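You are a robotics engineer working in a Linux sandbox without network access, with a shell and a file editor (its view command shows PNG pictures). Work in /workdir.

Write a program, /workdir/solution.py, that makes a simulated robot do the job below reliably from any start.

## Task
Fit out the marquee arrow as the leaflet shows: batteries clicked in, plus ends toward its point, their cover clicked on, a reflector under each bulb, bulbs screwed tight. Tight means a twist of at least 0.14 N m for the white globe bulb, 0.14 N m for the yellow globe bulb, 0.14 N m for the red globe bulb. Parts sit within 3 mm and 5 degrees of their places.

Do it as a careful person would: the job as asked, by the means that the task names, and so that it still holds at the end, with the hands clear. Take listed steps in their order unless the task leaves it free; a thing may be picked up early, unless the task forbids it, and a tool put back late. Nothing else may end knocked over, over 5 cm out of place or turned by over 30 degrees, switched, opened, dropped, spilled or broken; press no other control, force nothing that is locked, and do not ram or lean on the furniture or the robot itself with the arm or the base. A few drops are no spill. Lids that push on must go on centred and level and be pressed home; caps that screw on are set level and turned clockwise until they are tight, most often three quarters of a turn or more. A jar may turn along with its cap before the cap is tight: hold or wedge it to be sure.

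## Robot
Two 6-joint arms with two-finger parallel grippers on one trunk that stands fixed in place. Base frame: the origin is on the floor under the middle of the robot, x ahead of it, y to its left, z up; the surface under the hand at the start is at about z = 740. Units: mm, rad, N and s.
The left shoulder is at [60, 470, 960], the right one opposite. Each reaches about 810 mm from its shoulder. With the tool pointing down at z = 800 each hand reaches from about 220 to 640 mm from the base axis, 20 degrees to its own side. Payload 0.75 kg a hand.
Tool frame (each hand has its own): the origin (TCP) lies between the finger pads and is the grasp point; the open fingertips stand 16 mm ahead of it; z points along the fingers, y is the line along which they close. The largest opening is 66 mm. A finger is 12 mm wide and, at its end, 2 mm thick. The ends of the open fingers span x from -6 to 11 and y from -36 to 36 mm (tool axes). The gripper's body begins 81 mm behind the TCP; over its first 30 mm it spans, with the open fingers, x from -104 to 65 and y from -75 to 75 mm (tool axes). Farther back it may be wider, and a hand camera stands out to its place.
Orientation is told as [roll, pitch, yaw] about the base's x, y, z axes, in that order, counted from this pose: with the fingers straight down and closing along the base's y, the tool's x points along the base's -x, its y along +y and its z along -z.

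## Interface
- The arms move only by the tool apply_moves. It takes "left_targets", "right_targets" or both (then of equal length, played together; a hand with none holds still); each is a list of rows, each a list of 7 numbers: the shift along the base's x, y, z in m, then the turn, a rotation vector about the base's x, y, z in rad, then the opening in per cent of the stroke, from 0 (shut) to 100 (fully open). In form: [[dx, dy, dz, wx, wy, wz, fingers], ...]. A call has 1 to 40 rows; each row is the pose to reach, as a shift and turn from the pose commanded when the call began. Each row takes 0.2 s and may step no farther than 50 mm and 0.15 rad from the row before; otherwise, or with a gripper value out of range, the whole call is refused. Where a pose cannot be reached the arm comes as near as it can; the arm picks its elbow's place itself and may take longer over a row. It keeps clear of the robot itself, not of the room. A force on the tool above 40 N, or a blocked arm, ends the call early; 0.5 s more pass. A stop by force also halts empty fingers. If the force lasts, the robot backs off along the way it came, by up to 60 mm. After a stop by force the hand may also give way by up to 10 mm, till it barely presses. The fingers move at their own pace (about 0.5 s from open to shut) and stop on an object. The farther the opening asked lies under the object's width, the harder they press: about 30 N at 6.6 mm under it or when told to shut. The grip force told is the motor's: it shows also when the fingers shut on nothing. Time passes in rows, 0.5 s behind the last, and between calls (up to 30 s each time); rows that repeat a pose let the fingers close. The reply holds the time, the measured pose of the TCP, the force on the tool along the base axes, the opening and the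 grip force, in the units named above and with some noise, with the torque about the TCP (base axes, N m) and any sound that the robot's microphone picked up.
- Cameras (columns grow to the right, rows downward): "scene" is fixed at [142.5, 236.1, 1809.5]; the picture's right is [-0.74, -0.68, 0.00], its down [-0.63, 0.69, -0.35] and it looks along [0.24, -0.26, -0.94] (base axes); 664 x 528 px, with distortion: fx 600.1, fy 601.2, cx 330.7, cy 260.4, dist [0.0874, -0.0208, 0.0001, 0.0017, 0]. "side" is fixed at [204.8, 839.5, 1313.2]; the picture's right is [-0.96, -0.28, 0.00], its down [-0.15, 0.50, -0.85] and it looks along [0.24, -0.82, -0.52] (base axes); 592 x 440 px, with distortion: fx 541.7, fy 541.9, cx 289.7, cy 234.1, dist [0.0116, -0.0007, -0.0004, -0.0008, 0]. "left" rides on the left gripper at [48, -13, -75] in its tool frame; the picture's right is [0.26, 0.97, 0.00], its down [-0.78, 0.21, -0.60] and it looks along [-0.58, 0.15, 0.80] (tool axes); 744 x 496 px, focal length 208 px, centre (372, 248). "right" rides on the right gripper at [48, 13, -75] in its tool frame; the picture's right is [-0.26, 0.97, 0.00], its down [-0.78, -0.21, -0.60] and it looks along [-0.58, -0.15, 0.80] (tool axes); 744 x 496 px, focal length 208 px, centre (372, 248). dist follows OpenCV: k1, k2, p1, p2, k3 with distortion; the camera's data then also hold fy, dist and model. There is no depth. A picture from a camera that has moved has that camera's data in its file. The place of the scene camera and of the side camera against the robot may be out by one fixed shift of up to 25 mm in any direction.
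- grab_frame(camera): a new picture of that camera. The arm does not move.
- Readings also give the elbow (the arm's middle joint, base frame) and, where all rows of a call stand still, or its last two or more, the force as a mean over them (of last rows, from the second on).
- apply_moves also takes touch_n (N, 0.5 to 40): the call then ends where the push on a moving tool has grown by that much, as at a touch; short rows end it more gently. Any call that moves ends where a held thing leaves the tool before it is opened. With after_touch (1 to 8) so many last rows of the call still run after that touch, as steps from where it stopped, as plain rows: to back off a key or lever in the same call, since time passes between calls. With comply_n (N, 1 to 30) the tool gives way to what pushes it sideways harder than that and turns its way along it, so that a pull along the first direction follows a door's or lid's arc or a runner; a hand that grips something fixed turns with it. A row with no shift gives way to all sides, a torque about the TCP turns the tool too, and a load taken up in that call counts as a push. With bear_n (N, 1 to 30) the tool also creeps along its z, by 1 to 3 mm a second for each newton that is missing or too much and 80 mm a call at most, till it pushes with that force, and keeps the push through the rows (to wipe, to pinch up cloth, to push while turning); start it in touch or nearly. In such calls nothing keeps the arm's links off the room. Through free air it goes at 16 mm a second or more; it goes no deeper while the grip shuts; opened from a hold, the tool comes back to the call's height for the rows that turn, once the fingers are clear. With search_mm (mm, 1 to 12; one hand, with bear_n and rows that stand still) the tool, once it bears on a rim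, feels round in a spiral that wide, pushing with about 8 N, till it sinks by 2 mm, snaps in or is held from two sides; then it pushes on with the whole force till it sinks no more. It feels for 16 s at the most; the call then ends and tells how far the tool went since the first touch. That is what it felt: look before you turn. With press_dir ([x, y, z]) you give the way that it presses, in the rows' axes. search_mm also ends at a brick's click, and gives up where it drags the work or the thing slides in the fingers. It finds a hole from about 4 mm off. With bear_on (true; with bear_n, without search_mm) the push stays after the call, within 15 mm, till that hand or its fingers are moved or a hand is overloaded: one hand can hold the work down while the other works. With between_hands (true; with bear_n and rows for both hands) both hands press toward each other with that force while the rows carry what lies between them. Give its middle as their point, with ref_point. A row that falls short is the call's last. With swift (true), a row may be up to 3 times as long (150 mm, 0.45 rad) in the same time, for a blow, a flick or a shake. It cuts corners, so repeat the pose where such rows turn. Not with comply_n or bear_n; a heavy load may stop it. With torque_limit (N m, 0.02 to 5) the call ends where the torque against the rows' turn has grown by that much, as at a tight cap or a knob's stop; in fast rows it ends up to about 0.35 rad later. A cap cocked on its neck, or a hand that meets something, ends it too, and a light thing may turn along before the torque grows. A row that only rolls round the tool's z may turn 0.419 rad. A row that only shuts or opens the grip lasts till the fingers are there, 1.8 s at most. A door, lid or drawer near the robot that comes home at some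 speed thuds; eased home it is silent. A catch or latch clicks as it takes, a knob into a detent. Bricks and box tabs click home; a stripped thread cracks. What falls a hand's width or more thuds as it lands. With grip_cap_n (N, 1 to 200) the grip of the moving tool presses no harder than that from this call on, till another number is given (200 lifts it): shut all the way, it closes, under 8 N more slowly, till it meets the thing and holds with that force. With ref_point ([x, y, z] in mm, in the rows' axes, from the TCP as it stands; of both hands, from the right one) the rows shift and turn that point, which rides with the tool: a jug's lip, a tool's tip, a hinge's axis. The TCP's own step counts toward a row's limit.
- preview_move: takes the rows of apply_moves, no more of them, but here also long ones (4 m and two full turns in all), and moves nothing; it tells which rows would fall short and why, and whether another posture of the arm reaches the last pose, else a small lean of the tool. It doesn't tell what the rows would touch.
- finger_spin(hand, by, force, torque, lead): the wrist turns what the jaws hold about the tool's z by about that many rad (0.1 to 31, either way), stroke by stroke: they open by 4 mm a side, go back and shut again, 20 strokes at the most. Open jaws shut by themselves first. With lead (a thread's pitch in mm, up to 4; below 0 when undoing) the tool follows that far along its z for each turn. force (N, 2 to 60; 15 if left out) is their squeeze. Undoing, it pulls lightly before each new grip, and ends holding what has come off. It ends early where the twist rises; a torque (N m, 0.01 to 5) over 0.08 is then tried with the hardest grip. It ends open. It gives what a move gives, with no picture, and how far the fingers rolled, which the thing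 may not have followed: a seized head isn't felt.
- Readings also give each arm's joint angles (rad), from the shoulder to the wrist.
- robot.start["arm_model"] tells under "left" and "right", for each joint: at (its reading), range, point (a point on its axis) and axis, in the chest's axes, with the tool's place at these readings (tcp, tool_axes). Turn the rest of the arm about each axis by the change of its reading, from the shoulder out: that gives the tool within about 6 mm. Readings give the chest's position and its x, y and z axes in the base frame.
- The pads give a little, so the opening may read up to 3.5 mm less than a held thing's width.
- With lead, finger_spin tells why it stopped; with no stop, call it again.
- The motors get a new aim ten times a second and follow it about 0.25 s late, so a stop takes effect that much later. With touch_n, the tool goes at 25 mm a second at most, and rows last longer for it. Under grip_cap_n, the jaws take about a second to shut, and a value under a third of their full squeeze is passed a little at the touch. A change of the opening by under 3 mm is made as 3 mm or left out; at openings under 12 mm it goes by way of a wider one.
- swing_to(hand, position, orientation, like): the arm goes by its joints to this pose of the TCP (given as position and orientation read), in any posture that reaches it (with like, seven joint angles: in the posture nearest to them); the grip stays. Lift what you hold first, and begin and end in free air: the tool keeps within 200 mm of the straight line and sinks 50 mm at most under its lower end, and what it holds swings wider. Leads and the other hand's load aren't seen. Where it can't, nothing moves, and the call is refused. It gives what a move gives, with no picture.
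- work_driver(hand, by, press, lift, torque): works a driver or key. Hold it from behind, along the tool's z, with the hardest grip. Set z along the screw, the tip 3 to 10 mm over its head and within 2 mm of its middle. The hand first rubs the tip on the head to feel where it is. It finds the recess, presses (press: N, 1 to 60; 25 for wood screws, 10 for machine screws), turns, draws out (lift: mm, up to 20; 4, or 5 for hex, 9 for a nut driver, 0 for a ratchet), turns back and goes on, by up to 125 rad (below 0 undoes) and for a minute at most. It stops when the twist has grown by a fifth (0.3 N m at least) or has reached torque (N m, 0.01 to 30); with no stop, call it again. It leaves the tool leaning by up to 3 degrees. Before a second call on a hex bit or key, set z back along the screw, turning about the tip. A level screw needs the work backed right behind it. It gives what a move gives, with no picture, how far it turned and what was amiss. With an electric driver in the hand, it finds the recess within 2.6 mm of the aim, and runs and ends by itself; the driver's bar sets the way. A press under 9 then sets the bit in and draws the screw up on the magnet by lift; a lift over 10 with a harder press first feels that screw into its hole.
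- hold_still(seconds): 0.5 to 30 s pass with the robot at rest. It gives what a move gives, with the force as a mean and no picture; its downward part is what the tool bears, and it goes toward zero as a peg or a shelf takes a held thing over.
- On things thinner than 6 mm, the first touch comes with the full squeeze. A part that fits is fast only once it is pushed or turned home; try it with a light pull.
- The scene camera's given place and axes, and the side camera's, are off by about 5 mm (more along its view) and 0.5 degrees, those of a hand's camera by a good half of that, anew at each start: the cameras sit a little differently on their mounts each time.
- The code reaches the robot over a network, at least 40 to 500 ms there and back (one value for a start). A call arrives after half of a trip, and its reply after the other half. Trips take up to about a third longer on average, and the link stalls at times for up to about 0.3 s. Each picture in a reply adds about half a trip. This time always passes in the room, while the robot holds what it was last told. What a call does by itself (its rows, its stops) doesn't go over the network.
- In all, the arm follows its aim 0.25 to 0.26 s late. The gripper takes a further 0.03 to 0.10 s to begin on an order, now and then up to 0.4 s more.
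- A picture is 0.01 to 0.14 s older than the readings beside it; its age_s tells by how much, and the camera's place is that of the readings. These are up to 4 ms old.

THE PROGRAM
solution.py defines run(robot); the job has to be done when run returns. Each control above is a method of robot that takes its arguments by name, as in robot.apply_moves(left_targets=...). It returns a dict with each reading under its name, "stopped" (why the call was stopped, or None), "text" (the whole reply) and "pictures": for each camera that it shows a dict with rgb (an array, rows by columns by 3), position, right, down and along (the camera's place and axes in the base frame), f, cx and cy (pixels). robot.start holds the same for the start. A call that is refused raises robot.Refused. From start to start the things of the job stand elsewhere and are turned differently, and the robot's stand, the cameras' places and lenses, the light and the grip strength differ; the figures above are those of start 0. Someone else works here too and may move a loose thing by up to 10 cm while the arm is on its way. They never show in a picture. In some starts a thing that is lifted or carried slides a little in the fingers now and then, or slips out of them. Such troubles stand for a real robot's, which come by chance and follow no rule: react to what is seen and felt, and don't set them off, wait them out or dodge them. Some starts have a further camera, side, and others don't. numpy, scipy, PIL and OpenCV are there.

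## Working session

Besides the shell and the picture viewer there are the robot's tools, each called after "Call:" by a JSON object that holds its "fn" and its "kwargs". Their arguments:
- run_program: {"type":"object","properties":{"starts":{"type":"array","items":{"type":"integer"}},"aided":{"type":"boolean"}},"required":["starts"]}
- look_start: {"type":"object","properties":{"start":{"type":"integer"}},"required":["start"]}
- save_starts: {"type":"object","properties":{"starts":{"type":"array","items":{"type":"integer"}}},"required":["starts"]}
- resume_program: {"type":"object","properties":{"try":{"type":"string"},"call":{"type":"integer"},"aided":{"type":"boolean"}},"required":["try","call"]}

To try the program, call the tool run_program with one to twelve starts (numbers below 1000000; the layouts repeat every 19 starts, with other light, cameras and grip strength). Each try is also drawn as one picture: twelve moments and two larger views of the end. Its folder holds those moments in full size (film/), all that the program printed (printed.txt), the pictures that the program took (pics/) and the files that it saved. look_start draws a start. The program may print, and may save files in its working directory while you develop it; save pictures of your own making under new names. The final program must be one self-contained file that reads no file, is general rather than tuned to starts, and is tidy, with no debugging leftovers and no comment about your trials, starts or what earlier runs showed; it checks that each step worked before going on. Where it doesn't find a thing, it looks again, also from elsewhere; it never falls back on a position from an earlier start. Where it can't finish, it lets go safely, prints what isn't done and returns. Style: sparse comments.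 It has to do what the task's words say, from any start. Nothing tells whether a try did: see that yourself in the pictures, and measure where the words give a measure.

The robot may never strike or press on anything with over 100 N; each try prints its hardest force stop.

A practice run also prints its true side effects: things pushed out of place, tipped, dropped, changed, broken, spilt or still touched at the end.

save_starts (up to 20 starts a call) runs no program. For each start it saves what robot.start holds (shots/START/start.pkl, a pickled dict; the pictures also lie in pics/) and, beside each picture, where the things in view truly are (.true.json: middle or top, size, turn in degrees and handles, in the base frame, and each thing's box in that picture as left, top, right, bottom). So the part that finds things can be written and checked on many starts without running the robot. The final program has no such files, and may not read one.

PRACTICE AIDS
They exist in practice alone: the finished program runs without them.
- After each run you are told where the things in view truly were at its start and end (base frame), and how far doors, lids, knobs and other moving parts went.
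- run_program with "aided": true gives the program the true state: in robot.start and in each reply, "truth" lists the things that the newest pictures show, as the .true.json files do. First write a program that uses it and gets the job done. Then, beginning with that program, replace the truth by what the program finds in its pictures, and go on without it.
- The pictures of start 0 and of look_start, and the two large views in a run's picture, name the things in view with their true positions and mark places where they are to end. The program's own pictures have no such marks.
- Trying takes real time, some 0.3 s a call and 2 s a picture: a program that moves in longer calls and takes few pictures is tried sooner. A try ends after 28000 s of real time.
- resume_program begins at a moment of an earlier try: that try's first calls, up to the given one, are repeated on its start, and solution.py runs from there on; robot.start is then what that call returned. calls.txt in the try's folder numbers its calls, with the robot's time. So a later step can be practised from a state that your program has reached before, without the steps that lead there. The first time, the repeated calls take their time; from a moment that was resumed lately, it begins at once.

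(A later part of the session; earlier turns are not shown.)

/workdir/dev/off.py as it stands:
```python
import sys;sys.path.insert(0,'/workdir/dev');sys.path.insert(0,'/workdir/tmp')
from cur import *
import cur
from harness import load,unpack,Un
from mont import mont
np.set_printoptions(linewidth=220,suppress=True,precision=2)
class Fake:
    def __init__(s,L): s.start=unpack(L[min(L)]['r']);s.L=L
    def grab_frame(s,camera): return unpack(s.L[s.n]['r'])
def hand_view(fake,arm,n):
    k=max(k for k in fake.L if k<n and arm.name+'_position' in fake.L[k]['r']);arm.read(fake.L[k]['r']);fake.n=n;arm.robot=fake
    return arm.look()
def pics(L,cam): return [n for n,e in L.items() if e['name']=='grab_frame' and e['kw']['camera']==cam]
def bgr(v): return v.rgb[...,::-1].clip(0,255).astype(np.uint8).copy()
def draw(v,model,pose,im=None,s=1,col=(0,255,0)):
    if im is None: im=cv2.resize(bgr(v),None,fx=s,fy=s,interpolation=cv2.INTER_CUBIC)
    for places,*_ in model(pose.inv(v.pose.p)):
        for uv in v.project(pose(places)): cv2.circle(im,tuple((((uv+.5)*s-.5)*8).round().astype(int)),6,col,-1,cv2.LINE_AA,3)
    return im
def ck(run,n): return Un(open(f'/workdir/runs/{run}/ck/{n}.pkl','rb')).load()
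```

```bash
cd /workdir && W=170 ./trc 054_start173 2000 | grep -n "" | awk '/cover/ && !f {f=1} f' | head -120
```

```text
12:[34] listed cover [362. -312. 744.] 0.959 TRUE [359, -311, 754] y-117 t0
13:[34] listed yellow bulb [541. -423. 784.] 0.955 TRUE [538, -425, 775] y91 t0
14:[34] listed reflector [421. 324. 744.] 0.938 TRUE [420, 327, 752] y90 t0
15:[34] listed reflector [421. 402. 744.] 0.933 TRUE [420, 405, 752] y90 t0
16:[34] listed yellow bulb [449. -312. 784.] 0.918 TRUE [446, -313, 775] y91 t0
17:[34] listed red bulb [540. -348. 784.] 0.824 TRUE [536, -351, 775] y91 t0
18:[34] checkpoint ('battery', 0)
19:[35] scene arrow [458.26 20.77 -3.09] 0.941 False had [458.24 20.77 -3.09] TRUE [457, 23, 752] y-178 t0
20:[35] trays [-0.04 0.01 0.] [0.1 0.06 -0.]
21:[35] listed battery [335. 254. 751.] 1.02 TRUE [335, 258, 751] y-90 t0
22:[35] listed white bulb [572. -283. 763.] 1 TRUE [572, -274, 773] y-58 t0
23:[35] listed white bulb [451. -392. 784.] 1 TRUE [447, -393, 775] y91 t0
24:[35] listed reflector [559. 288. 744.] 1 TRUE [559, 291, 752] y-156 t0
25:[35] listed reflector [515. 366. 744.] 0.994 TRUE [515, 369, 752] y90 t0
26:[35] listed battery [334. 324. 751.] 0.984 TRUE [335, 328, 751] y90 t0
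27:[35] listed battery [335. 393. 751.] 0.978 TRUE [335, 398, 751] y-90 t0
28:[35] listed reflector [421. 247. 744.] 0.972 TRUE [420, 249, 752] y90 t0
29:[35] listed cover [362. -312. 744.] 0.958 TRUE [359, -311, 754] y-117 t0
30:[35] listed yellow bulb [541. -423. 784.] 0.956 TRUE [538, -425, 775] y91 t0
31:[35] listed reflector [421. 324. 744.] 0.927 TRUE [420, 327, 752] y90 t0
32:[35] listed reflector [421. 402. 744.] 0.927 TRUE [420, 405, 752] y90 t0
33:[35] listed yellow bulb [449. -312. 784.] 0.917 TRUE [446, -313, 775] y91 t0
34:[35] listed red bulb [540. -348. 784.] 0.824 TRUE [536, -351, 775] y91 t0
35:[35] route [[458.26, 20.77, -3.09], [368.26, 30.77, -2.57]]
36:[35] pull left (array([16.55, -63.9 , 25.]), 2.0000888986069337e-06) 14 14
37:[37] arrow [0.04 0.18 -0.19 -0.72 -0.28 -0.53] 0.817 161
38:[41] pinch 2.8 [-0.32 -0.99 -0.18] TRUE [457, 23, 752] y-178 t0
39:[42] raise 6 6.42 [1.8 -2.1 -10.1]
40:[43] slid 6 [1.58 -0.8 10.03 -0. 0. 0.01] [6.2 -8.5 -8.7] [-0.16 0.11 -0.08] 2.8
41:[49] scene arrow [367.79 30.68 -2.57] 0.926 False had [370.07 30.13 -2.56] TRUE [367, 34, 752] y-147 t0
42:[49] trays [-0.02 -0.01 -0.] [0.03 0.09 -0.]
43:[49] listed battery [335. 254. 751.] 1.01 TRUE [335, 258, 751] y-90 t0
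44:[49] listed white bulb [572. -283. 763.] 1 TRUE [572, -274, 773] y-58 t0
45:[49] listed white bulb [451. -392. 784.] 1 TRUE [447, -393, 775] y91 t0
46:[49] listed reflector [559. 288. 744.] 1 TRUE [559, 291, 752] y-156 t0
47:[49] listed reflector [515. 366. 744.] 0.992 TRUE [515, 369, 752] y90 t0
48:[49] listed battery [335. 393. 751.] 0.989 TRUE [335, 398, 751] y-90 t0
49:[49] listed reflector [421. 247. 744.] 0.977 TRUE [420, 249, 752] y90 t0
50:[49] listed battery [335. 324. 751.] 0.954 TRUE [335, 328, 751] y90 t0
51:[49] listed cover [362. -312. 744.] 0.951 TRUE [359, -311, 754] y-117 t0
52:[49] listed reflector [421. 402. 744.] 0.923 TRUE [420, 405, 752] y90 t0
53:[49] listed reflector [421. 324. 744.] 0.922 TRUE [420, 327, 752] y90 t0
54:[49] listed yellow bulb [448. -312. 784.] 0.878 TRUE [446, -313, 775] y91 t0
55:[49] listed yellow bulb [541. -424. 784.] 0.873 TRUE [538, -425, 775] y91 t0
56:[49] listed red bulb [539. -349. 784.] 0.837 TRUE [536, -351, 775] y91 t0
57:[51] inspect battery [334.8 395.28 751.62] [0.01 -1. -0.02] from [-0.19 2.12 0.64] 0.939 46 TRUE [335, 398, 751] y-90 t0
58:[51] grasp [334.84 392.04 763.56] slant 0.0198 axis in hand [-1. 0. -0.] True 14 28
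59:[55] near [-0.2 0.1 -0.38] 0.898 44
60:[56] settled [0.04 -0.45 0.12]
61:[57] gripped 13 25.9 [-0.07 -0.46 0.13]
62:[59] held [3.28 0.07 12.74] [-1. 0. -0.02] moved [-0.15 0.02 0.59 -0.03 -19.03 1.08] 0.727 24
63:[61] held [3.51 0.05 11.62] [-1. 0.01 -0.02] moved [0.23 -0.02 -1.12 0.16 2.02 -9.04] 0.848 28
64:[61] arrow [0.22 0.01 -0.15 0.12 -0.7 1.77] 0.865 148
65:[63] held [4.03 -0.1 10.73] [-1. 0.01 0.01] moved [0.52 -0.15 -0.89 0.05 28.89 1.05] 0.879 29
66:[63] arrow [-0.06 0.09 -0.05 0.07 -0.86 0.61] 0.771 131
67:[66] peck 0 [-0.76 -0.19 7.38] [1.3 -0.6 2.7]
68:[67] press 4 [0.57 0.44 7.18] [3.7 -2.5 1.2] False
69:[68] press 8 [0.67 0.34 6.58] [3.7 -3.6 3.5] False
70:[70] held [4.3 -0.2 10.42] [-1. 0.01 0.01] moved [0.27 -0.1 -0.3 -0.04 4.36 -5.2] 0.848 28
71:[70] lying -0.00411 6.72 [-1.51 -0.36 6.72]
72:[74] arrow [0.07 -0.02 -0.25 -0.21 -0.18 -1.23] 0.891 196
73:[78] press 4 [-0.63 1.19 4.75] [-4.8 5. 2.6] False
74:[79] press 8 [-0.33 0.69 4.65] [-1.3 -0.1 4.2] False
75:[80] press 12 [-0.43 0.78 3.03] [2.3 -3.1 7.8] False
76:[81] > heard: snap
77:[81] press 16 [-0.84 1.46 -1.36] [-0.3 0.4 10.1] True
78:[82] checkpoint ('battery', 1)
79:[84] inspect battery [334.81 325.48 750.44] [-0.01 1. 0.01] from [0.24 1.3 -0.55] 0.898 44 TRUE [335, 328, 751] y90 t0
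80:[84] grasp [334.83 324.23 762.74] slant 0.143 axis in hand [0.99 -0. -0.15] True 14 28
81:[89] near [-0.24 0.32 0.37] 0.612 30
82:[90] settled [-0.07 0.56 0.03]
83:[91] gripped 13 26.1 [-0.57 0.66 -0.27]
84:[93] held [2.56 -0.12 11.26] [0.99 -0. -0.16] moved [0.28 -0.67 -0.57 -1.45 12.25 -8.76] 0.533 16
85:[95] held [3.01 -0.11 10.04] [0.99 0. -0.16] moved [0.45 0.01 -1.22 0.6 4.11 3.35] 0.793 23
86:[95] arrow [0.21 0.75 0.08 0.02 1.49 -2.5] 0.84 68
87:[97] held [3.54 -0.36 9.22] [0.98 0. -0.17] moved [0.54 -0.25 -0.81 0.11 8.8 0.31] 0.828 24
88:[97] arrow [0.31 -0.06 -0.22 -0.55 1.71 2.22] 0.787 59
89:[101] peck 0 [-1.02 4.04 14.36] [-4.9 5.6 5.3]
90:[102] press 4 [-1.62 -0.45 13.84] [-6.7 5.9 1.] False
91:[103] press 8 [-2.73 0.13 12.25] [-5.8 5.9 4.3] False
92:[105] held [4.34 -0.21 8.53] [0.99 -0.03 -0.1] moved [0.8 0.15 -0.7 -3.7 -71.93 -30.81] 0.759 22
93:[105] lying -0.0603 12.9 [2.98 -0.74 12.89]
94:[109] press 4 [0.71 -1.68 11.91] [2.8 -2.7 1.9] False
95:[110] press 8 [-1.7 -0.63 7.21] [5.3 -4.6 2.2] False
96:[112] held [2.79 -0.23 8.39] [1. -0.01 0.01] moved [-1.56 -0.02 -0.13 0.9 -110.32 15.75] 0.767 23
97:[112] lying -0.169 7.97 [2.04 -0.38 7.97]
98:[116] press 4 [-0.68 -0.65 9.22] [-1.5 2. 1.] False
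99:[117] press 8 [-0.68 0.23 7.21] [4.5 -5.5 2.9] False
100:[119] held [2.98 -0.32 8.1] [1. -0.01 0.01] moved [0.19 -0.1 -0.3 -0.02 1.6 2.71] 0.8 24
101:[119] lying -0.169 9.62 [2.44 1. 9.62]
102:[123] press 4 [0.24 0.6 7.21] [1.4 -0.1 1.4] False
103:[124] press 8 [0.33 0.69 6.7] [0.3 0.3 3.9] False
104:[126] held [3.12 -0.35 7.77] [1. -0.02 0.] moved [0.14 -0.03 -0.33 0.03 6.83 -3.98] 0.8 24
105:[126] lying -0.166 7.85 [2.56 -0.38 7.85]
106:[132] held [3.86 -0.44 7.88] [1. -0.01 0.02] moved [0.74 -0.09 0.11 -0.14 -23.19 3.31] 0.862 25
107:[132] arrow [-0.58 0.32 0.22 -0.2 0.89 4.17] 0.795 66
108:[134] held [3.59 -0.37 7.83] [1. -0.02 0.02] moved [-0.27 0.08 -0.04 0.12 4.04 -3.51] 0.793 23
109:[134] arrow [0.07 0.1 0.18 0.03 0.93 0.2] 0.81 64
110:[138] peck 1 [0.13 1.32 11.67] [-5.6 5.6 6.2]
111:[139] press 4 [-1.35 0.41 11.61] [-7.2 6. 1.1] False
112:[140] press 8 [-0.84 0.11 11.39] [-2.6 2.3 3.7] False
113:[142] held [3.75 -0.51 6.75] [0.99 -0.02 0.13] moved [0.16 -0.14 -1.09 -0.51 -111.34 0.49] 0.733 22
114:[142] lying -0.112 12.4 [0.35 0.35 12.38]
115:[146] press 4 [-0.23 0.47 10.6] [-1.3 1.5 0.7] False
116:[147] press 8 [-0.03 0.06 9.49] [3.4 -2.8 5.6] False
117:[149] held [3.58 -0.42 6.67] [0.98 -0.02 0.18] moved [-0.18 0.09 -0.07 1.06 -52.24 -7.39] 0.633 19
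118:[149] lying -0.164 10.7 [0.88 0.7 10.67]
119:[153] press 4 [-0.72 0.2 8.49] [-5.2 4.2 -0.5] False
120:[154] press 8 [-0.21 0.4 7.17] [5.7 -4.1 5.4] False
121:[156] held [0.91 -0.06 11.15] [0.92 -0.01 0.39] moved [-2.67 0.36 4.48 -3.02 -212.58 11.37] 0.742 23
122:[156] lying -0.367 3.55 [-0.35 -0.68 3.55]
123:[160] press 4 [0.99 0.57 7.17] [2.5 -2.5 1.8] False
124:[161] press 8 [0.99 0.66 7.07] [2.1 -0.9 3.6] False
125:[163] held [1.06 -0.11 10.96] [0.93 -0.01 0.36] moved [0.15 -0.05 -0.19 -1.1 30.94 3.22] 0.645 20
126:[163] lying -0.339 3.76 [-0.24 -0.56 3.76]
127:[167] TROUBLE the battery cannot be put in as it is held
128:[167] checkpoint trouble
129:[168] put down [337.74 359.97 762.61] 0.3 [-0.87 0.49 -0.06] 1 -3
130:[175] scene arrow [366.73 31.81 -2.56] 0.933 False had [368.03 31.87 -2.56] TRUE [366, 35, 752] y-147 t0
131:[175] trays [0.04 0.42 -0.] [-0.07 -0.16 0.]
```

```bash
cd /workdir && cat src/d_parts.py | sed -n 1,158p
```

```text
# --------------------------------------------------------------- the parts
# Frames: battery, z to its plus end from its middle; bulb, z away from its base from the
# globe's middle; reflector and cover, z up from the foot, the cover's x along its handle.

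GLOBE, BULB_LENGTH = 20.0, 38.0
GLOBE_BALL = np.array([[0, 0, 0, GLOBE]])
ROUND = np.linspace(0, 2 * math.pi, 36, endpoint=False)
SWINGS = (0, 0.12, -0.12, 0.25, -0.25, 0.4, -0.4)


def flanks(eye, radius, low, high, count, feature):
    """The two straight outlines of a cylinder along z, and the angles that face the eye."""
    facing, half = heading(eye), math.acos(min(1, radius / max(norm(eye[:2]), 1e-6)))
    radials = [rot_z(facing + side * half)[:, 0] for side in (1, -1)]
    lines = [segment(radius * r + low * UP, radius * r + high * UP, r, count, feature) for r in radials]
    return lines, facing + half * np.linspace(-0.75, 0.75, 7)


def battery_model(eye):
    green, facing = flanks(eye, 6.8, -22, 6, 10, 'green')
    white, _ = flanks(eye, 6.9, 11, 21, 4, 'any')
    ends = [arc(z * UP, 6.9, facing, feature, 0, up)
            for z, feature, up in ((8.2, 'green', 1), (-25, 'green', -1), (23.5, 'any', 1))]
    return merged(green + white + ends)


def reflector_model(eye):
    hole = arc(3 * UP, 10, ROUND[::2], 'sheen', -1)
    at_rim = hole[0] + (eye - hole[0]) * 13 / max(eye[2] - 3, 1)
    seen = np.linalg.norm(at_rim[:, :2], axis=1) < 21.5
    return [arc(16 * UP, 24.1, ROUND, 'metal'), (*(column[seen] for column in hole[:3]), hole[3])]


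def upturned_reflector_model(eye):
    return [arc(16 * UP, 23.3, ROUND, 'metal'), arc(16 * UP, 10.8, ROUND[::2], 'sheen', -1)]


def seated_reflector_model(eye):
    """Round its socket, a reflector mirrors it and looks dark within its rim."""
    return [arc(16 * UP, 24.1, ROUND, 'sheen'), arc(16 * UP, 22.4, ROUND, 'dark')]


def cover_model(eye):
    parts = []
    for s in (1, -1):
        z = 0 if s * eye[0] > 32.5 else 8.4
        parts += [segment([32.5 * s, -25, z], [32.5 * s, 25, z], [s, 0, 0], 14, 'dark'),
                  segment([-28, 28.3 * s, 8.4], [28, 28.3 * s, 8.4], [0, s, 0], 14, 'any')]
        if s * eye[0] > 23:
            parts.append(segment([15 * s, -4, 19.6], [15 * s, 4, 19.6], [s, 0, 0], 4, 'bright'))
        if s * eye[1] > 13:
            parts.append(segment([-13, 5.1 * s, 19.6], [13, 5.1 * s, 19.6], [0, s, 0], 8, 'bright'))
    return merged(parts)


def globe_model(eye):
    d = norm(eye)
    radius = GLOBE * math.sqrt(max(0.01, 1 - (GLOBE / d) ** 2))
    places, tangents, outward, feature = arc(UP * GLOBE ** 2 / d, radius, ROUND, 'any')
    R = turn_onto(UP, eye).T
    return [(places @ R, tangents @ R, outward @ R, feature)]


def bulb_model(eye):
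    (places, tangents, outward, _), = globe_model(eye)
    bare = -outward[:, 2] < 0.8 * norm(unit(eye)[:2]) + 1.5 * max(0, unit(eye)[2] - 0.75)
    neck, facing = flanks(eye, 8.9, -19.5, -24, 4, 'any')
    base, _ = flanks(eye, 5.8, -26.5, -34, 5, 'any')
    stem = merged(neck + base + [arc(-24.7 * UP, 8.9, facing, 'any', 0, -1)])[0]
    return merged([(places[bare], tangents[bare], outward[bare], 'any'), visible(stem, eye, GLOBE_BALL)])


def disc(radius, step=1.25):
    steps = np.arange(-int(radius / step), int(radius / step) + 1) * step
    return np.array([[x, y, 0] for x in steps for y in steps if math.hypot(x, y) <= radius])


def locate(views, model, guesses, shifts, spread):
    """The best fit of a model at one of some poses, moved by one of some shifts."""
    candidates = []
    for pose in guesses:
        scores = 0
        for view in views:
            for places, tangents, outward, feature in model(pose.inv(view.pose.p)):
                scores += view.edginess(pose(places) + shifts[:, None], tangents @ pose.R.T, outward @ pose.R.T, feature).sum(1)
        candidates += [(scores[k], pose.shifted(shifts[k])) for k in np.argsort(-scores)[:2]]
    candidates.sort(key=lambda c: -c[0])
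    fits = [Fit(views, model, pose, spread, (5, 3, 2, 2)) for _, pose in candidates[:4]]
    return max(fits, key=lambda fit: fit.count)


def clearer(fit, other):
    """The first fit, unless the other is clearly better."""
    return other if other.count > 1.15 * fit.count + 2 else fit


def all_directions(count):
    k = np.arange(count) + 0.5
    z = 1 - 2 * k / count
    return np.c_[np.sqrt(1 - z * z)[:, None] * np.c_[np.cos(2.39996 * k), np.sin(2.39996 * k)], z]


AXES = all_directions(4000)


def axis_scores(views, centre, axes=AXES):
    """How well each direction from a bulb's base to its globe explains the pictures; 0 if the base is hidden."""
    axes = axes[:, None]
    outline = np.array([(depth, side * radius) for side in (1, -1) for depth, radius in
                        ((20, 8.9), (22, 8.9), (24, 8.9), (27, 5.8), (29.5, 5.8), (32, 5.8), (34, 5.8))])
    neck = np.array([(depth, side) for depth in (19, 21.5, 24) for side in (-6, -2, 2, 6)])
    base = np.array([(depth, side) for depth in (28, 31, 34, 37) for side in (-3, 0, 3)])
    scores = np.zeros(len(axes))
    for view in views:
        eye = view.pose.p - centre
        ring = centre + 0.7 * globe_model(eye)[0][0]
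        if not view.sees(ring).any():
            continue
        own = np.median(sample(view.rgb, view.project(ring[view.sees(ring)])), 0) + 8
        sideways = unit(np.cross(axes, eye))

        def at(spots):
            points = sideways * spots[:, 1:] - axes * spots[:, :1]
            beside = np.linalg.norm(np.cross(unit(points - eye), eye), axis=-1) > GLOBE + 0.7
            seen = view.sees(centre + points) & in_sight(points, eye, GLOBE_BALL)
            return centre + points, seen & beside, seen & ~beside

        def alike(points):
            colours = sample(view.rgb, view.project(points)) + 8
            hue = np.linalg.norm(unit(colours) - unit(own), axis=-1)
            shade = np.minimum(np.log(colours.sum(-1) / own.sum()), 0)
            return np.exp(-(hue / 0.12) ** 2 - (shade / 0.4) ** 2)

        points, beside, before = at(outline)
        scores += ((view.edginess(points, axes, sideways, 'any') - 0.3) * (beside | before)).sum(1)
        points, beside, _ = at(neck)
        scores += ((alike(points) - 0.5) * beside).sum(1)
        points, beside, before = at(base)
        ribs = np.abs(view.edginess(points, sideways, axes, 'bright'))
        scores += ((0.5 - alike(points)) * before + (ribs - 0.25) * (beside | before)).sum(1)
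    return scores


def along_base(views, fit, spread):
    """A bulb's fit, turned anew if its base shows elsewhere than the fit has it."""
    def base_score(fit):
        return axis_scores(views, fit.pose.p, fit.pose.R.T[2:])[0]

    centre, sight = fit.pose.p, unit(views[0].pose.p - fit.pose.p)
    swung = locate(views, bulb_model, [fit.pose.turned(rot(turn * sight), centre) for turn in SWINGS], disc(2), spread)
    if base_score(swung) > 5:
        fit = clearer(fit, swung)
    if base_score(fit) > -3:
        return fit
    axis = AXES[np.argmax(axis_scores(views, centre) + 4 * AXES @ fit.pose.R[:, 2])]
    return Fit(views, bulb_model, Pose(centre, turn_onto(UP, axis)), spread, (5, 3, 2, 2))
```

```bash
cd /workdir && W=150 ./trc 054_start173 2000 | grep -v "listed" | awk '/checkpoint \(.cover/ && !f {f=1} f' | head -90
```

```text
[244] checkpoint ('cover', 0)
[246] scene arrow [366.55 31.91 -2.56] 0.933 False had [366.88 32.18 -2.55] TRUE [366, 35, 752] y-147 t0
[246] trays [0.02 0.01 -3.14] [0.08 0.17 -0.]
[246] route [[366.55, 31.91, -2.56], [386.55, -28.09, -3.34], [366.55, -28.09, -3.6]]
[246] pull left (array([16.55, -63.9 , 25.]), 2.0000888986069337e-06) 22 22
[248] arrow [0.76 0.25 -0.35 -0.55 -0.79 2.53] 0.779 166
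[252] pinch 2.8 [-0.51 -0.33 -0.27] TRUE [366, 35, 752] y-147 t0
[253] raise 6 6.13 [2.1 -1.6 -10.3]
[254] slid 6 [2.37 -0.74 12.21 -0.01 0. 0.01] [3.6 -3.2 -7.5] [0.05 0.19 0.27] 3
[260] scene arrow [370.95 -27.08 2.71] 0.924 False had [369.69 -29.28 2.69] TRUE [370, -24, 752] y155 t0
[260] trays [-0.05 -0.01 -0.] [-0.04 -0.06 0.]
[262] inspect cover [361.37 -314.01 742.96] [-0. 0.02 1.] from [-1.05 -2.05 -1.01] 0.95 57 TRUE [359, -311, 754] y-117 t0
[262] grasp [361.77 -312.46 770.25] slant 0.136 axis in hand [-0.15 -0. -0.99] True 10 24
[266] near [0.03 0.23 0.26] 1 44
[267] settled [-1.19 -0.58 0.08]
[268] gripped 11 25.9 [-1.4 -0.48 -0.22]
[270] held [4.11 0.28 26.86] [-0.15 -0.01 -0.99] moved [-0.1 1.28 0.1 -6.78 -0.84 -2.61] 0.919 34
[272] held [6.43 0.23 26.51] [-0.17 -0.02 -0.99] moved [2.32 -0.05 -0.35 -8.7 23.95 3.04] 0.787 37
[272] arrow [-0.27 0.15 -0.13 0.68 1.02 -1.21] 0.701 47
[274] held [7.89 0.29 26.39] [-0.23 -0.04 -0.97] moved [1.46 0.06 -0.12 -22.92 59.94 -6.84] 0.596 28
[274] arrow [-0.42 -0.3 -0.05 0.26 0.79 1.71] 0.681 47
[278] peck 0 [-0.98 -0.66 8.94] [-9.5 -8.7 7.]
[282] peck 1 [-0.72 -0.43 6.2] [-1.4 -1.7 6.5]
[283] press 4 [-0.01 -0.51 6.26] [6.9 4.7 4.6] False
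[284] press 8 [-0.03 -0.63 6.01] [2.1 -0.3 5.4] False
[285] press 12 [-0.06 -1.14 4.43] [1. -1.4 8.6] False
[286] press 16 [0.39 -1.61 3.3] [-1.9 -2.7 13.3] False
[287] press 20 [0.42 -1.77 2.77] [-1.5 -4. 17.7] False
[288] press 24 [0.47 -1.72 2.77] [8.1 4.7 24.2] False
[289] press 28 [0.44 -1.87 2.68] [-2.7 -4.9 24.8] False
[290] press 32 [0.54 -1.87 2.58] [8.7 3.8 32.4] False
[294] held [8.08 0.19 24.49] [-0.27 -0.02 -0.96] moved [0.19 -0.1 -1.9 24.69 42.95 6.21] 0.846 33
[294] arrow [1.03 0.13 0.1 -0.26 -0.04 -5.] 0.672 41
[296] held [11.33 0.24 23.85] [-0.25 -0.01 -0.97] moved [3.25 0.05 -0.63 14.51 -16.48 -3.43] 0.732 30
[296] arrow [0.2 -0.18 0.1 0.74 1.15 4.01] 0.75 45
[300] peck 2 [0.35 0.42 5.7] [-1.3 -0.8 4.5]
[301] press 4 [-0.92 -0.23 5.62] [4.7 3.2 3.7] False
[302] press 8 [-0.91 -0.33 5.62] [2.9 0.4 6.4] False
[303] press 12 [-0.64 -0.91 4.6] [7.6 4.9 10.6] False
[304] press 16 [-0.64 -1.06 3.64] [-1. -1.9 14.5] False
[305] press 20 [-0.56 -1.07 3.61] [7.3 5.1 18.3] False
[306] press 24 [-0.6 -1.31 3.53] [5.3 2. 23.5] False
[307] press 28 [-0.55 -1.39 3.5] [3.1 -0.5 27.5] False
[308] press 32 [-0.55 -1.43 3.56] [4. -0.7 29.] False
[312] held [10.62 0.08 24.4] [-0.23 0.01 -0.97] moved [-0.71 -0.16 0.55 16.42 -28.23 0.67] 0.707 29
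[312] arrow [-0.94 0.16 -0.09 0.52 1.03 -0.33] 0.754 43
[314] held [10.75 -0.05 24.37] [-0.27 0.02 -0.96] moved [0.13 -0.13 -0.03 14.66 49.53 2.79] 0.659 27
[314] arrow [0.02 0.17 -0.12 0.62 1.33 -0.07] 0.698 44
[316] peck 3 [0.09 0.45 5.65] [-1.4 -1.9 3.7]
[317] press 4 [-0.58 -0.86 5.67] [3.3 2.2 2.7] False
[318] press 8 [-0.5 -1.21 5.51] [3.4 2.9 6.2] False
[319] press 12 [-0.86 -1.82 5.02] [0.1 -2.5 8.2] False
[320] press 16 [-0.89 -2.45 4.16] [7.2 4.1 12.2] False
[321] press 20 [-0.9 -2.59 3.71] [7.9 4.5 17.1] False
[322] press 24 [-0.8 -2.54 3.56] [0.3 -1.8 19.6] False
[323] press 28 [-0.72 -2.64 3.54] [6.3 2.6 26.1] False
[324] press 32 [-0.72 -2.79 3.5] [5.8 0.6 28.7] False
[328] held [11.1 -0.14 24.66] [-0.23 0.05 -0.97] moved [0.34 -0.09 0.29 28.92 -41.68 5.79] 0.756 31
[328] arrow [0.03 -0.05 -0.1 0.69 1.31 -0.71] 0.86 49
[330] held [13.04 -0.53 22.34] [-0.27 0.05 -0.96] moved [1.95 -0.39 -2.32 -2.65 40.84 -1.14] 0.725 29
[330] arrow [-0.17 0.15 -0.2 0.8 1.2 -0.28] 0.821 46
[333] peck 4 [0.78 -0.1 7.13] [3. 1.4 6.]
[338] peck 5 [-0.64 -1.11 5.29] [1. 1.1 3.3]
[339] press 4 [-0.85 -0.53 5.22] [-2.2 -3.9 1.2] False
[340] press 8 [-0.85 -0.53 5.12] [-1.6 -1.1 4.6] False
[341] press 12 [-0.75 -0.63 5.12] [3.7 2.9 9.6] False
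[342] press 16 [-0.68 -0.85 4.89] [1.4 -1.9 12.1] False
[343] press 20 [-0.64 -0.95 4.73] [6.2 3. 14.] False
[344] press 24 [-0.7 -1.12 4.6] [7.7 4.6 18.3] False
[345] press 28 [-0.72 -1.51 4.19] [12. 8.5 24.3] False
[346] press 32 [-0.91 -1.76 4.25] [3.4 -1.1 23.9] False
[350] held [14.28 -0.16 22.01] [-0.31 0.04 -0.95] moved [1.23 0.37 -0.33 -6.49 38.42 0.17] 0.683 28
[350] arrow [-0.08 -0.17 -0.06 0.5 1.05 0.07] 1 45
[352] held [16.74 -0.49 21.71] [-0.3 0.02 -0.95] moved [2.46 -0.33 -0.29 -26.86 -10.65 -1.57] 0.69 29
[352] arrow [0.33 -0.04 0.1 0.51 0.97 -0.75] 0.727 48
[355] peck 6 [0.39 -1.28 5.09] [-5.3 -6. 2.3]
[356] press 4 [0.48 0.32 4.99] [3.4 2. 1.7] False
[357] press 8 [0.37 -0.17 4.49] [5.1 3.6 7.5] False
[358] press 12 [0.12 -1.09 3.9] [7.7 6.4 9.2] False
[359] press 16 [-0.02 -1.81 3.32] [0.6 -1.4 12.] False
[360] press 20 [-0.15 -1.87 3.33] [9. 5.5 17.6] False
[361] press 24 [-0.24 -2.06 3.25] [1.2 -2.3 19.] False
[362] press 28 [-0.26 -2.24 3.15] [1.9 -2.3 25.] False
[363] press 32 [-0.27 -2.3 3.09] [6.2 1.5 27.2] False
[367] held [16.16 -0.2 22.24] [-0.36 0.01 -0.93] moved [-0.57 0.29 0.52 -10.93 58.92 -7.88] 0.5 21
[367] arrow [0.07 0.15 -0.12 0.84 1.11 0.76] 0.8 44
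[369] held [19. -0.2 21.35] [-0.36 0.01 -0.93] moved [2.83 0. -0.89 -0.81 0.11 1.07] 0.705 31
[369] arrow [0.09 -0.27 -0.03 0.74 1.61 -0.3] 0.764 42
[373] peck 7 [0.07 0.82 4.94] [3.8 2.8 7.5]
[374] press 4 [0.13 0.26 5.03] [-0.8 -1.5 3.2] False
```

```bash
cd /workdir && cat src/a_core.py
```

```text
"""Fits out the marquee arrow: batteries, cover, reflectors, bulbs."""
import contextlib
import copy
import itertools
import math
import re
from collections import namedtuple
from functools import cached_property, lru_cache

import cv2
import numpy as np
from scipy.optimize import least_squares
from scipy.sparse import csgraph, csr_matrix
from scipy.spatial.transform import Rotation

from harness import P, checkpoint, tb  #D
cv2.setNumThreads(1)

TABLE = 740.0
UP = np.array([0.0, 0.0, 1.0])
DOWNWARD = np.diag([-1.0, 1.0, -1.0])
STROKE, FINGERTIP = 66.0, 16.0
PLATE_FRONT, PLATE_TOP = 177.0, 834.0  # the plate that the arms stand on


class Trouble(Exception):
    """A step did not work."""


# ---------------------------------------------------------------- geometry

def vec(*values):
    return np.array(values, float)


def norm(v):
    return float(np.linalg.norm(v))


def unit(v):
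    return v / (np.linalg.norm(v, axis=-1, keepdims=True) + 1e-12)


def rot(v):
    return cv2.Rodrigues(np.asarray(v, float))[0]


def rotvec(R):
    return Rotation.from_matrix(R).as_rotvec()


def rot_y(a):
    c, s = math.cos(a), math.sin(a)
    return np.array([[c, 0, s], [0, 1, 0], [-s, 0, c]])


def rot_z(a):
    c, s = math.cos(a), math.sin(a)
    return np.array([[c, -s, 0], [s, c, 0], [0, 0, 1]])


def wrap(a):
    return (a + math.pi) % (2 * math.pi) - math.pi


def heading(v):
    return math.atan2(v[1], v[0])


def angle(a, b):
    return math.acos(np.clip(unit(a) @ unit(b), -1, 1))


def turn_onto(a, b):
    """The least rotation that takes direction a to direction b."""
    return rot(unit(np.cross(a, b)) * angle(a, b))


def framed(z, x):
    """The rotation with that z axis whose x axis is nearest to x."""
    y = unit(np.cross(z, x))
    return np.c_[np.cross(y, z), y, z]


class Pose:
    def __init__(self, p, R=None):
        self.p = np.array(p, float)
        self.R = np.eye(3) if R is None else R

    def __mul__(self, other):
        return Pose(self.p + self.R @ other.p, self.R @ other.R)

    def __call__(self, points):
        return np.asarray(points, float) @ self.R.T + self.p

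    @property
    def inv(self):
        return Pose(-self.R.T @ self.p, self.R.T)

    @property
    def yaw(self):
        return heading(self.R[:, 0])

    def shifted(self, d):
        return Pose(self.p + d, self.R)

    def turned(self, R, about):
        return Pose(about + R @ (self.p - about), R @ self.R)

    def nudged(self, x):
        return Pose(self.p + x[:3], rot(x[3:]) @ self.R)

    def minus(self, other):
        return np.r_[self.p - other.p, rotvec(self.R @ other.R.T)]


def flat(x, y, yaw, z=TABLE):
    return Pose([x, y, z], rot_z(yaw))


def pointing(p, yaw, lean=0.0):
    """Tool pose, fingers down, that leans toward its yaw about the closing line."""
    return Pose(p, rot_z(yaw) @ rot_y(-lean) @ DOWNWARD)


# -------------------------------------------------------------------- arms

class Chain:
    """Kinematics of one arm. Errors: 6 joint zeros, 3 shifts, 2 tilts, 3 lengths."""

    def __init__(self, model, chest, errors=np.zeros(14)):
        self.model, self.chest = model, chest
        points = np.array(model['point'])
        upper = points[3] - points[1]
        hand = np.array(model['tcp']) - points[5]
        side = model['axis'][0][2]
        self.signs = vec(side, 1, 1, side, 1, side)
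        self.bend = math.atan2(norm(upper[:2]), upper[2]) - model['at'][1]
        self.lengths = vec(norm(upper), norm(points[5] - points[3]), norm(hand)) + errors[11:]
        self.zeros = errors[:6]
        self.base = Pose(chest + points[1] + errors[6:9], rot(np.r_[errors[9:11], 0]))
        self.limits = np.delete(model['range'], 2, 0)

    def frames(self, q):
        q = q + self.zeros
        waist = self.base.R @ rot_z(q[0])
        elbow = self.base.p + self.lengths[0] * (waist @ rot_y(q[1] + self.bend))[:, 2]
        forearm = waist @ rot_y(q[1] + q[2]) @ rot_z(q[3])
        wrist = elbow + self.lengths[1] * forearm[:, 2]
        R = forearm @ rot_y(q[4]) @ rot_z(q[5])
        points = [self.base.p, self.base.p, elbow, wrist, wrist, wrist]
        axes = [waist[:, 2], waist[:, 1], waist[:, 1], forearm[:, 2], forearm[:, 1], R[:, 2]]
        return Pose(wrist + self.lengths[2] * R[:, 2], R), np.array(points), np.array(axes)

    def pose(self, q):
        return self.frames(q)[0]

    def jacobian(self, q):
        tool, points, axes = self.frames(q)
        return np.vstack([np.cross(axes, tool.p - points).T, axes.T])

    def span(self, tool):
        return norm(tool.p - self.lengths[2] * tool.R[:, 2] - self.base.p)

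    def joints(self, tool, slack=1e-6):
        """Elbow-up joint angles; out of reach the arm is stretched toward the pose."""
        tool = self.base.inv * tool
        a, b, c = self.lengths
        w = tool.p - c * tool.R[:, 2]
        d = min(norm(w), a + b - slack)
        q0 = heading(w)
        inner = math.acos(np.clip((a * a + d * d - b * b) / (2 * a * d), -1, 1))
        q1 = math.atan2(norm(w[:2]), w[2]) - inner - self.bend
        q2 = math.acos(np.clip((d * d - a * a - b * b) / (2 * a * b), -1, 1)) + self.bend
        M = (rot_z(q0) @ rot_y(q1 + q2)).T @ tool.R
        wrist = heading(M[:, 2]), math.acos(np.clip(M[2, 2], -1, 1)), math.atan2(M[2, 1], -M[2, 0])
        return vec(q0, q1, q2, *wrist) - self.zeros


class Arm:
    """Moves one arm in calibrated space and makes up for its joints' friction."""

    STIFFNESS = vec(150, 235, 235, 20, 20, 10)
    NOISE = vec(1.2, 2.0, 2.5, 4.0, 3.5, 4.0) * 1e-3
    SPAN = 594.0

    def __init__(self, robot, name):
        start = robot.start
        self.robot, self.name = robot, name
        self.side = 1 if name == 'left' else -1
        self.nominal = self.chain = Chain(start['arm_model'][name], np.array(start['chest position']))
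        along = unit(vec(-0.5766, 0.1528 * self.side, 0.8026))
        right = unit(np.cross(np.cross(along, [0.256 * self.side, 0.9667, 0]), along))
        self.nominal_mount = self.mount = Pose([48.2, -12.75 * self.side, -75.0],
                                               np.c_[right, np.cross(along, right), along])
        self.opening = STROKE
        self.read(start)
        self.command = Pose(self.nominal.pose(self.q).p, DOWNWARD)
        self.aim = self.nominal.joints(self.command)
        self.first_bias = self.aim - self.q + 0.04 * self.stretch(self.q)
        self.forget()
        self.lost, self.clicked, self.held, self.load = False, False, None, np.zeros(6)

    @property
    def tool(self):
        return self.chain.pose(self.q)

    def read(self, reply):
        def get(key):
            return np.array(reply[f'{self.name}_{key}'], float)

        turn = Rotation.from_euler('xyz', get('orientation')).as_matrix()
        self.q = self.nominal.joints(Pose(get('position'), turn @ DOWNWARD))
        self.width = float(get('width'))
        self.force, self.torque = get('wrist_force'), get('torque')
        self.reply = reply

    def reaches(self, tool, margin=0.0):
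        if self.chain.span(tool) > self.SPAN - margin:
            return False
        q = self.chain.joints(tool)
        inside = (q > self.chain.limits[:, 0] + 0.1) & (q < self.chain.limits[:, 1] - 0.1)
        if not (inside.all() and q[4] > 0.3 and abs(q[3]) < 1.5):
            return False
        if tool.p[0] > PLATE_FRONT + 185:
            return True
        points = self.nominal.pose(q)(gripper_points(STROKE))
        return not ((points[:, 0] < PLATE_FRONT + 8) & (points[:, 2] < PLATE_TOP + 8)).any()

    def line(self, q, goal, pace=45.0):
        """Joint rows of an eased straight move from the joints q."""
        start, end = self.chain.pose(q), self.chain.joints(goal, 3.0)
        change = goal.minus(start)
        lean = np.cross(start.R[:, 2], goal.R[:, 2])
        lean = unit(lean) * angle(start.R[:, 2], goal.R[:, 2])
        steps = max(norm(change[:3]) / pace, norm(change[3:]) / 0.14, np.abs(end - q).max() / 0.2)
        count = int(1.3 * steps) + 2
        rows = []
        for t in np.linspace(0, 1, count + 1)[1:]:
            s = t + 0.3 * t * t * (1 - t) * 3 - 0.3 * t * (1 - t) ** 2
            row = self.chain.joints(Pose(start.p + s * change[:3], rot(s * lean) @ start.R), 3.0)
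            row[5] = q[5] + s * (end[5] - q[5])
            rows.append(row)
        return rows

    def forget(self):
        """Starts afresh on learning the joints' sag and friction."""
        self.bias, self.play = self.first_bias.copy(), vec(5.5, 12, 7.5, 2, 1.5, 4) * 1e-3
        self.doubt = np.tile(np.diag([0.01, 0.002]) ** 2, (6, 1, 1))

    def stretch(self, q):
        """How much more than usual the arm's own weight loads the shoulder."""
        wrist = self.nominal.frames(q)[1][3] - self.nominal.base.p
        return vec(0, norm(wrist[:2]) / 555 - 0.72, 0, 0, 0, 0)

    def aim_for(self, q, way=0):
        """The motor aims under which the joints, coming that way, stop at q."""
        stretch = self.stretch(q)
        return q + self.bias - 0.04 * stretch + way * (1 + stretch) * self.play

    def aims(self, rows):
        """Motor aims that lead each joint through its friction; and each joint's last way."""
        aims, last, aim, way = [], self.q, self.aim - self.load, np.zeros(6)
        for row in rows:
            moving = np.abs(row - last) > 7e-4
            way = np.where(moving, np.sign(row - last), way)
            aim = np.where(moving, self.aim_for(row, way), aim)
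            last = np.where(moving, row, last)
            aims.append(aim)
        return aims, way

    def strain(self, q, force):
        return self.chain.jacobian(q)[:3].T @ force / 1000 / self.STIFFNESS

    def send(self, aims, opening=None, **options):
        """Plays motor aims, split to the robot's limits; returns why it stopped, if it did."""
        if opening is not None:
            self.opening = min(opening, STROKE)
        rows, last = [], self.aim
        for aim in aims:
            step = self.nominal.pose(aim).minus(self.nominal.pose(last))
            rolls = np.abs(aim - last)[:5].max() < 1e-9
            turn = abs(aim - last)[5] / 0.4 if rolls else norm(step[3:]) / 0.145
            parts = int(max(norm(step[:3]) / 48, turn)) + 1
            rows += [last + (aim - last) * (k + 1) / parts for k in range(parts)]
            last = aim
        while rows:
            targets = []
            for aim in rows[:40]:
                change = self.nominal.pose(aim).minus(self.command)
                if norm(change[3:]) > 2.9:
                    break
                targets.append([*(change[:3] / 1000), *change[3:], 100 * self.opening / STROKE])
            try:
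                reply = self.robot.apply_moves(**{self.name + '_targets': targets}, **options)
            except self.robot.Refused as refusal:
                raise Trouble(str(refusal))
            self.aim = rows[len(targets) - 1]
            self.command = self.nominal.pose(self.aim)
            rows = rows[len(targets):]
            self.read(reply)
            self.clicked |= bool(re.search('heard.*(snap|click)', reply['text']))
            if reply['stopped']:
                self.resync()
                return reply['stopped']
            if 'out of reach' in reply['text']:
                self.resync()
                return 'the arm cannot get there' if norm(self.tool.p - self.nominal.pose(last).p) > 25 else None
        return None

    def resync(self):
        """Guesses the robot's commanded pose after the robot itself has changed it."""
        self.aim, self.lost, self.load = self.aim_for(self.q), True, np.zeros(6)
        self.command = self.nominal.pose(self.aim)

    def follow(self, rows, opening=None, force=None, **options):
        """Moves through joint rows against a force; with none it learns the joints' sag and friction."""
        before = self.q
        aims, way = self.aims(rows)
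        forces = np.broadcast_to(0 if force is None else force, (len(rows), 3))
        loads = np.array([self.strain(row, force) for row, force in zip(rows, forces)])
        self.load = loads[-1]
        stopped = self.send(aims + loads, opening, **options)
        if force is None and not stopped:
            if not self.lost and norm(self.tool.p - self.chain.pose(rows[-1]).p) > 30:
                self.forget()
                self.resync()
                return 'the arm fell short'
            if self.chain.span(self.tool) < self.SPAN + 6:  # a stretched arm's joints are too ill defined
                self.learn(way, np.abs(np.array(rows) - before).max(0))
        return stopped

    def learn(self, way, travel):
        if self.lost:
            self.aim, self.lost = self.aim_for(self.q, way), False
            self.command = self.nominal.pose(self.aim)
            self.doubt[:, 0, 0] += (2 * self.NOISE + self.play * (way == 0)) ** 2
            return
        self.doubt[:, 0, 0] += (0.25 * self.NOISE) ** 2 + (0.012 * min(travel[:5].max(), 0.4)) ** 2
        self.doubt[:, 1, 1] += (0.002 * min(travel[:5].max(), 0.4)) ** 2
        surprises = self.aim - self.aim_for(self.q, way)
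        for k in np.flatnonzero(way):
            h = vec(1, way[k])
            gain = self.doubt[k] @ h / (h @ self.doubt[k] @ h + self.NOISE[k] ** 2)
            self.bias[k] += gain[0] * surprises[k]
            self.play[k] = max(0, self.play[k] + gain[1] * surprises[k])
            self.doubt[k] -= np.outer(gain, h @ self.doubt[k])

    def move(self, *goals, opening=None, pace=45.0, force=None):
        rows = [self.q]
        for goal in goals:
            rows += self.line(rows[-1], goal, pace)
        stopped = self.follow(rows[1:], opening, force)
        if stopped:
            raise Trouble(stopped)

    def settle(self, goal, within=0.6, tries=4):
        """Corrects the pose until the tool is within so many mm of the goal."""
        for _ in range(tries):
            error = self.tool.minus(goal)
            if norm(error[:3] * [1, 1, 0.5]) + 30 * norm(error[3:]) < within + 0.15:
                break
            self.move(goal, pace=12.0)

    def bear(self, q, force):
        """Presses with a force from where the joints q would put the tool."""
        self.load = self.strain(q, force)
        aim = self.aim_for(q) + self.load
        return self.send([(self.aim + aim) / 2, aim])

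    def relax(self):
        return self.bear(self.q, np.zeros(3))

    def grip(self, opening, force=200):
        self.send([self.aim] * 2, opening, grip_cap_n=force)

    def look(self):
        picture = self.robot.grab_frame(camera=self.name)['pictures'][self.name]
        view = View(picture)
        self.q = view.q = self.nominal.joints(view.pose * self.nominal_mount.inv)
        view.arm, view.width = self, self.width
        view.pose = self.tool * self.mount
        return view
```

```bash
cd /workdir && cat tmp/v.py; ls runs/054_start173/pics | sed -n 20,60p | tr '\n' ' '
```

```text
from off import *
import sys
run=sys.argv[1]; ns=[int(a) for a in sys.argv[2:]]
L=load(run)
ims=[]
for n in ns:
    r=unpack(L[n]['r']); p=list(r['pictures'].values())[0]
    im=cv2.resize(p['rgb'][...,::-1].astype(np.uint8),(660,440)).copy()
    cv2.putText(im,str(n),(5,20),0,0.7,(0,255,0),2); ims.append(im)
while len(ims)%2: ims.append(ims[0]*0)
cv2.imwrite('/workdir/tmp/v.png',np.vstack([np.hstack(ims[i:i+2]) for i in range(0,len(ims),2)]))
017_left.png 019_left.json 019_left.png 025_right.json 025_right.png 027_right.json 027_right.png 030_right.json 030_right.png 032_right.json 032_right.png 035_right.json 035_right.png 038_right.json 038_right.png 042_scene.json 042_scene.png 043_scene.json 043_scene.png 044_scene.json 044_scene.png 045_scene.json 045_scene.png 048_left.json 048_left.png 063_scene.json 063_scene.png 066_left.json 066_left.png 070_left.json 070_left.png 075_left.json 075_left.png 077_left.json 077_left.png 079_left.json 079_left.png 087_left.json 087_left.png 092_left.json 092_left.png 
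```

```bash
cd /workdir && ./py tmp/v.py 054_start173 270 272 274 294 296 369
```

```text
(no output)
```

View /workdir/tmp/v.png

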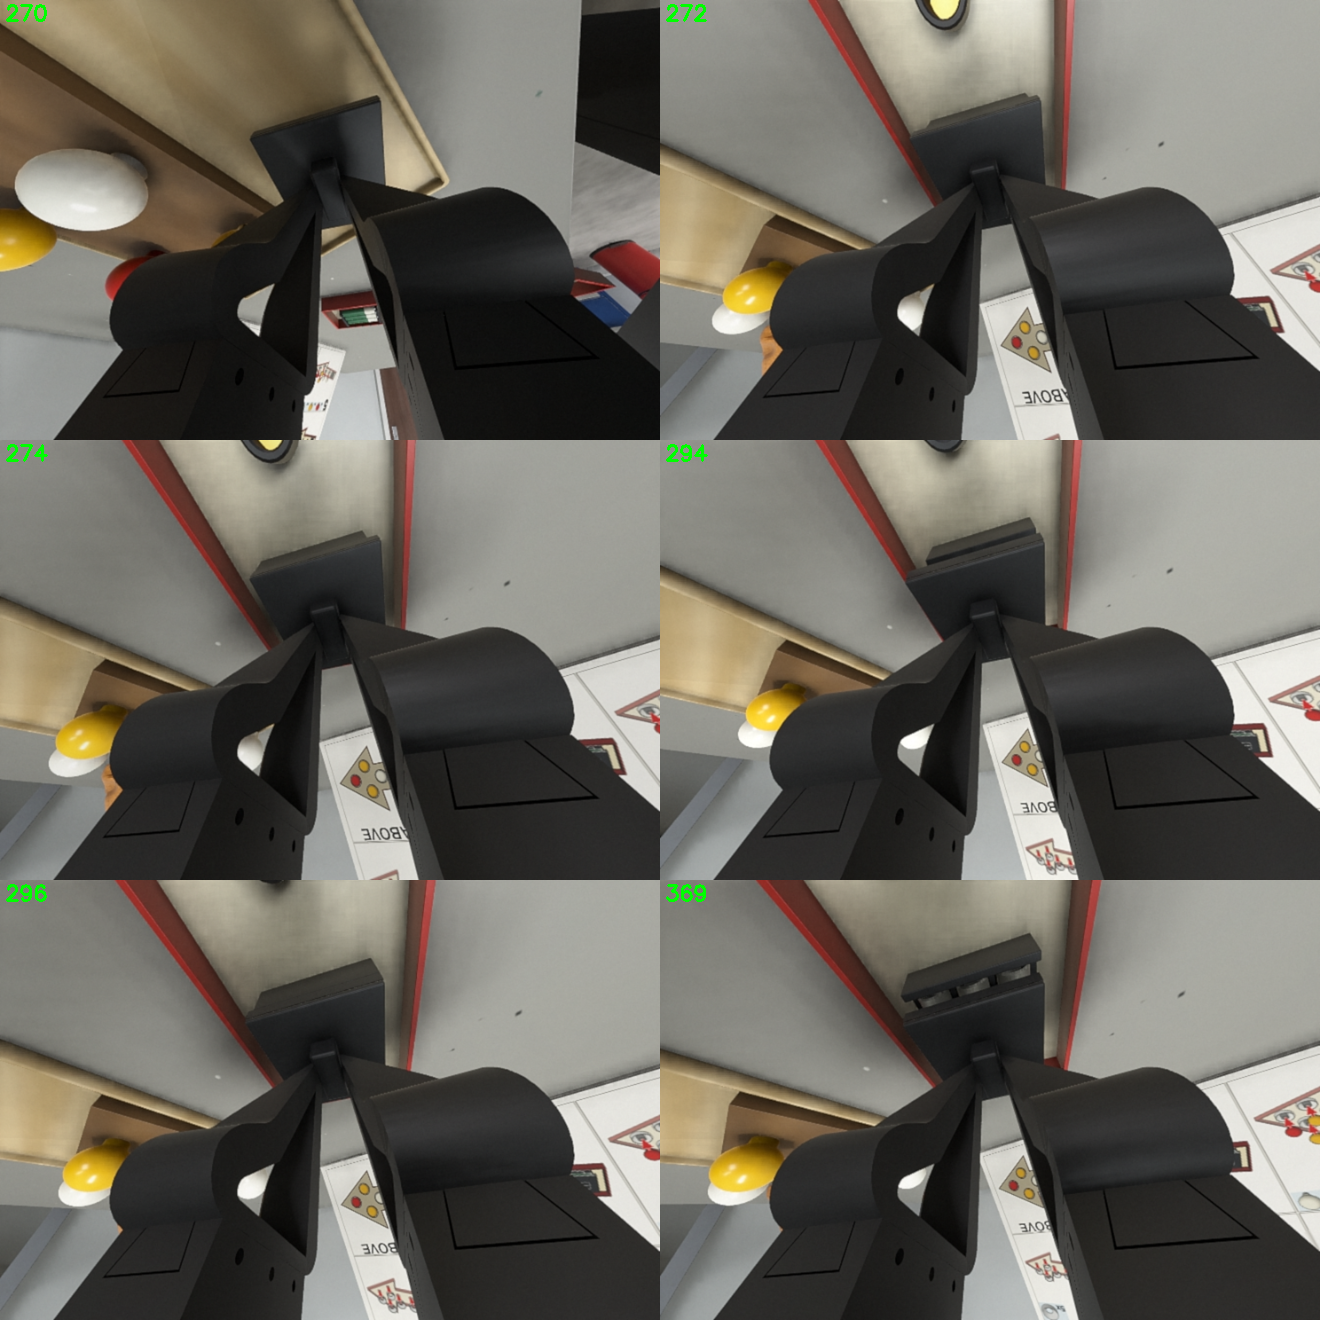

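```bash
cd /workdir && cat trc; for r in runs/054_start* runs/050_start*; do n=$(basename $r); W=170 ./trc $n 3000 | awk -v n=$n '/checkpoint \(.cover/ {f=1} /checkpoint \(.reflector., 0/ {f=0} f && /\] held/ {s=$0; sub(/.*held \[ */,"",s); split(s,a," "); if (c++<9) xs=xs" "a[1]} f && /\] peck/ {p++} f && /press 32/ {q++} f && /\] grasp/ {for(i=1;i<=NF;i++) if($i=="hand") g=g" "$(i+1)} END {print n, "pecks",p,"fail32",q+0, "g", g, "x:", xs}'; done
```

```text
#!/bin/bash
# tr RUN [tail lines]
cat /workdir/runs/$1*/trace.txt | sed 's/\.0\([],]\)/\1/g; s/  */ /g; s/\[ /[/g; s/ \]/]/g' | cut -c1-${W:-230} | tail -${2:-1000}
054_start166 pecks 22 fail32 4 g  [-0.15 [-0.15 [-0.15 x:  5.83 9.29 8.39 9.07 10.26 10.31 9.12 9.22 8.45
054_start167 pecks 1 fail32 0 g  [0. x:  2.36 2.73 2.7
054_start168 pecks 1 fail32 0 g  [0. x:  1.86 1.86 1.81
054_start169 pecks 1 fail32 0 g  [-0.3 x:  6.75 6.6 6.94
054_start170 pecks 1 fail32 0 g  [-0. x:  2.91 2.93 2.52
054_start171 pecks 1 fail32 0 g  [-0. x:  2.19 2.44 2.43
054_start172 pecks 1 fail32 0 g  [-0.15 x:  4.33 5.52 4.2
054_start173 pecks 25 fail32 15 g  [-0.15 [-0.15 x:  4.11 6.43 7.89 8.08 11.33 10.62 10.75 11.1 13.04
054_start174 pecks 1 fail32 0 g  [-0. x:  1.7 1.87 1.85
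054_start175 pecks 2 fail32 0 g  [0.15 x:  1.93 1.97 2.
054_start176 pecks 1 fail32 0 g  [-0. x:  2.47 2.67 2.72
054_start177 pecks 1 fail32 0 g  [0. x:  3.52 3.37 3.35
050_start154 pecks 1 fail32 0 g  [-0.15 x:  5.24 4.43 4.25
050_start156 pecks 1 fail32 0 g  [0.15 x:  1.3 1.09 1.08
050_start157 pecks 3 fail32 1 g  [-0.15 x:  4.74 4.76 2.7 1.96 1.82
050_start158 pecks 2 fail32 1 g  [-0. x:  2.14 2.41 2.31 1.9 1.82
050_start159 pecks 1 fail32 0 g  [-0. x:  3.74 3.78 3.7
050_start160 pecks 2 fail32 0 g  [-0.15 x:  5.99 8.31 8.64
050_start161 pecks 1 fail32 0 g  [0. x:  2.46 2.68 2.61
050_start162 pecks 1 fail32 0 g  [-0. x:  2.33 2.45 2.46
050_start163 pecks 1 fail32 0 g  [0. x:  3.73 3.64 3.68
050_start164 pecks 1 fail32 0 g  [0. x:  2.29 3.06 2.43
050_start165 pecks 17 fail32 5 g  [0. x:  1.64 2.28 3.39 4.63 5.63 5.22 5.02 5.83 5.88
050_start166 pecks 1 fail32 0 g  [-0.15 x:  5.53 6.1 9.53 8.89 6.54
```

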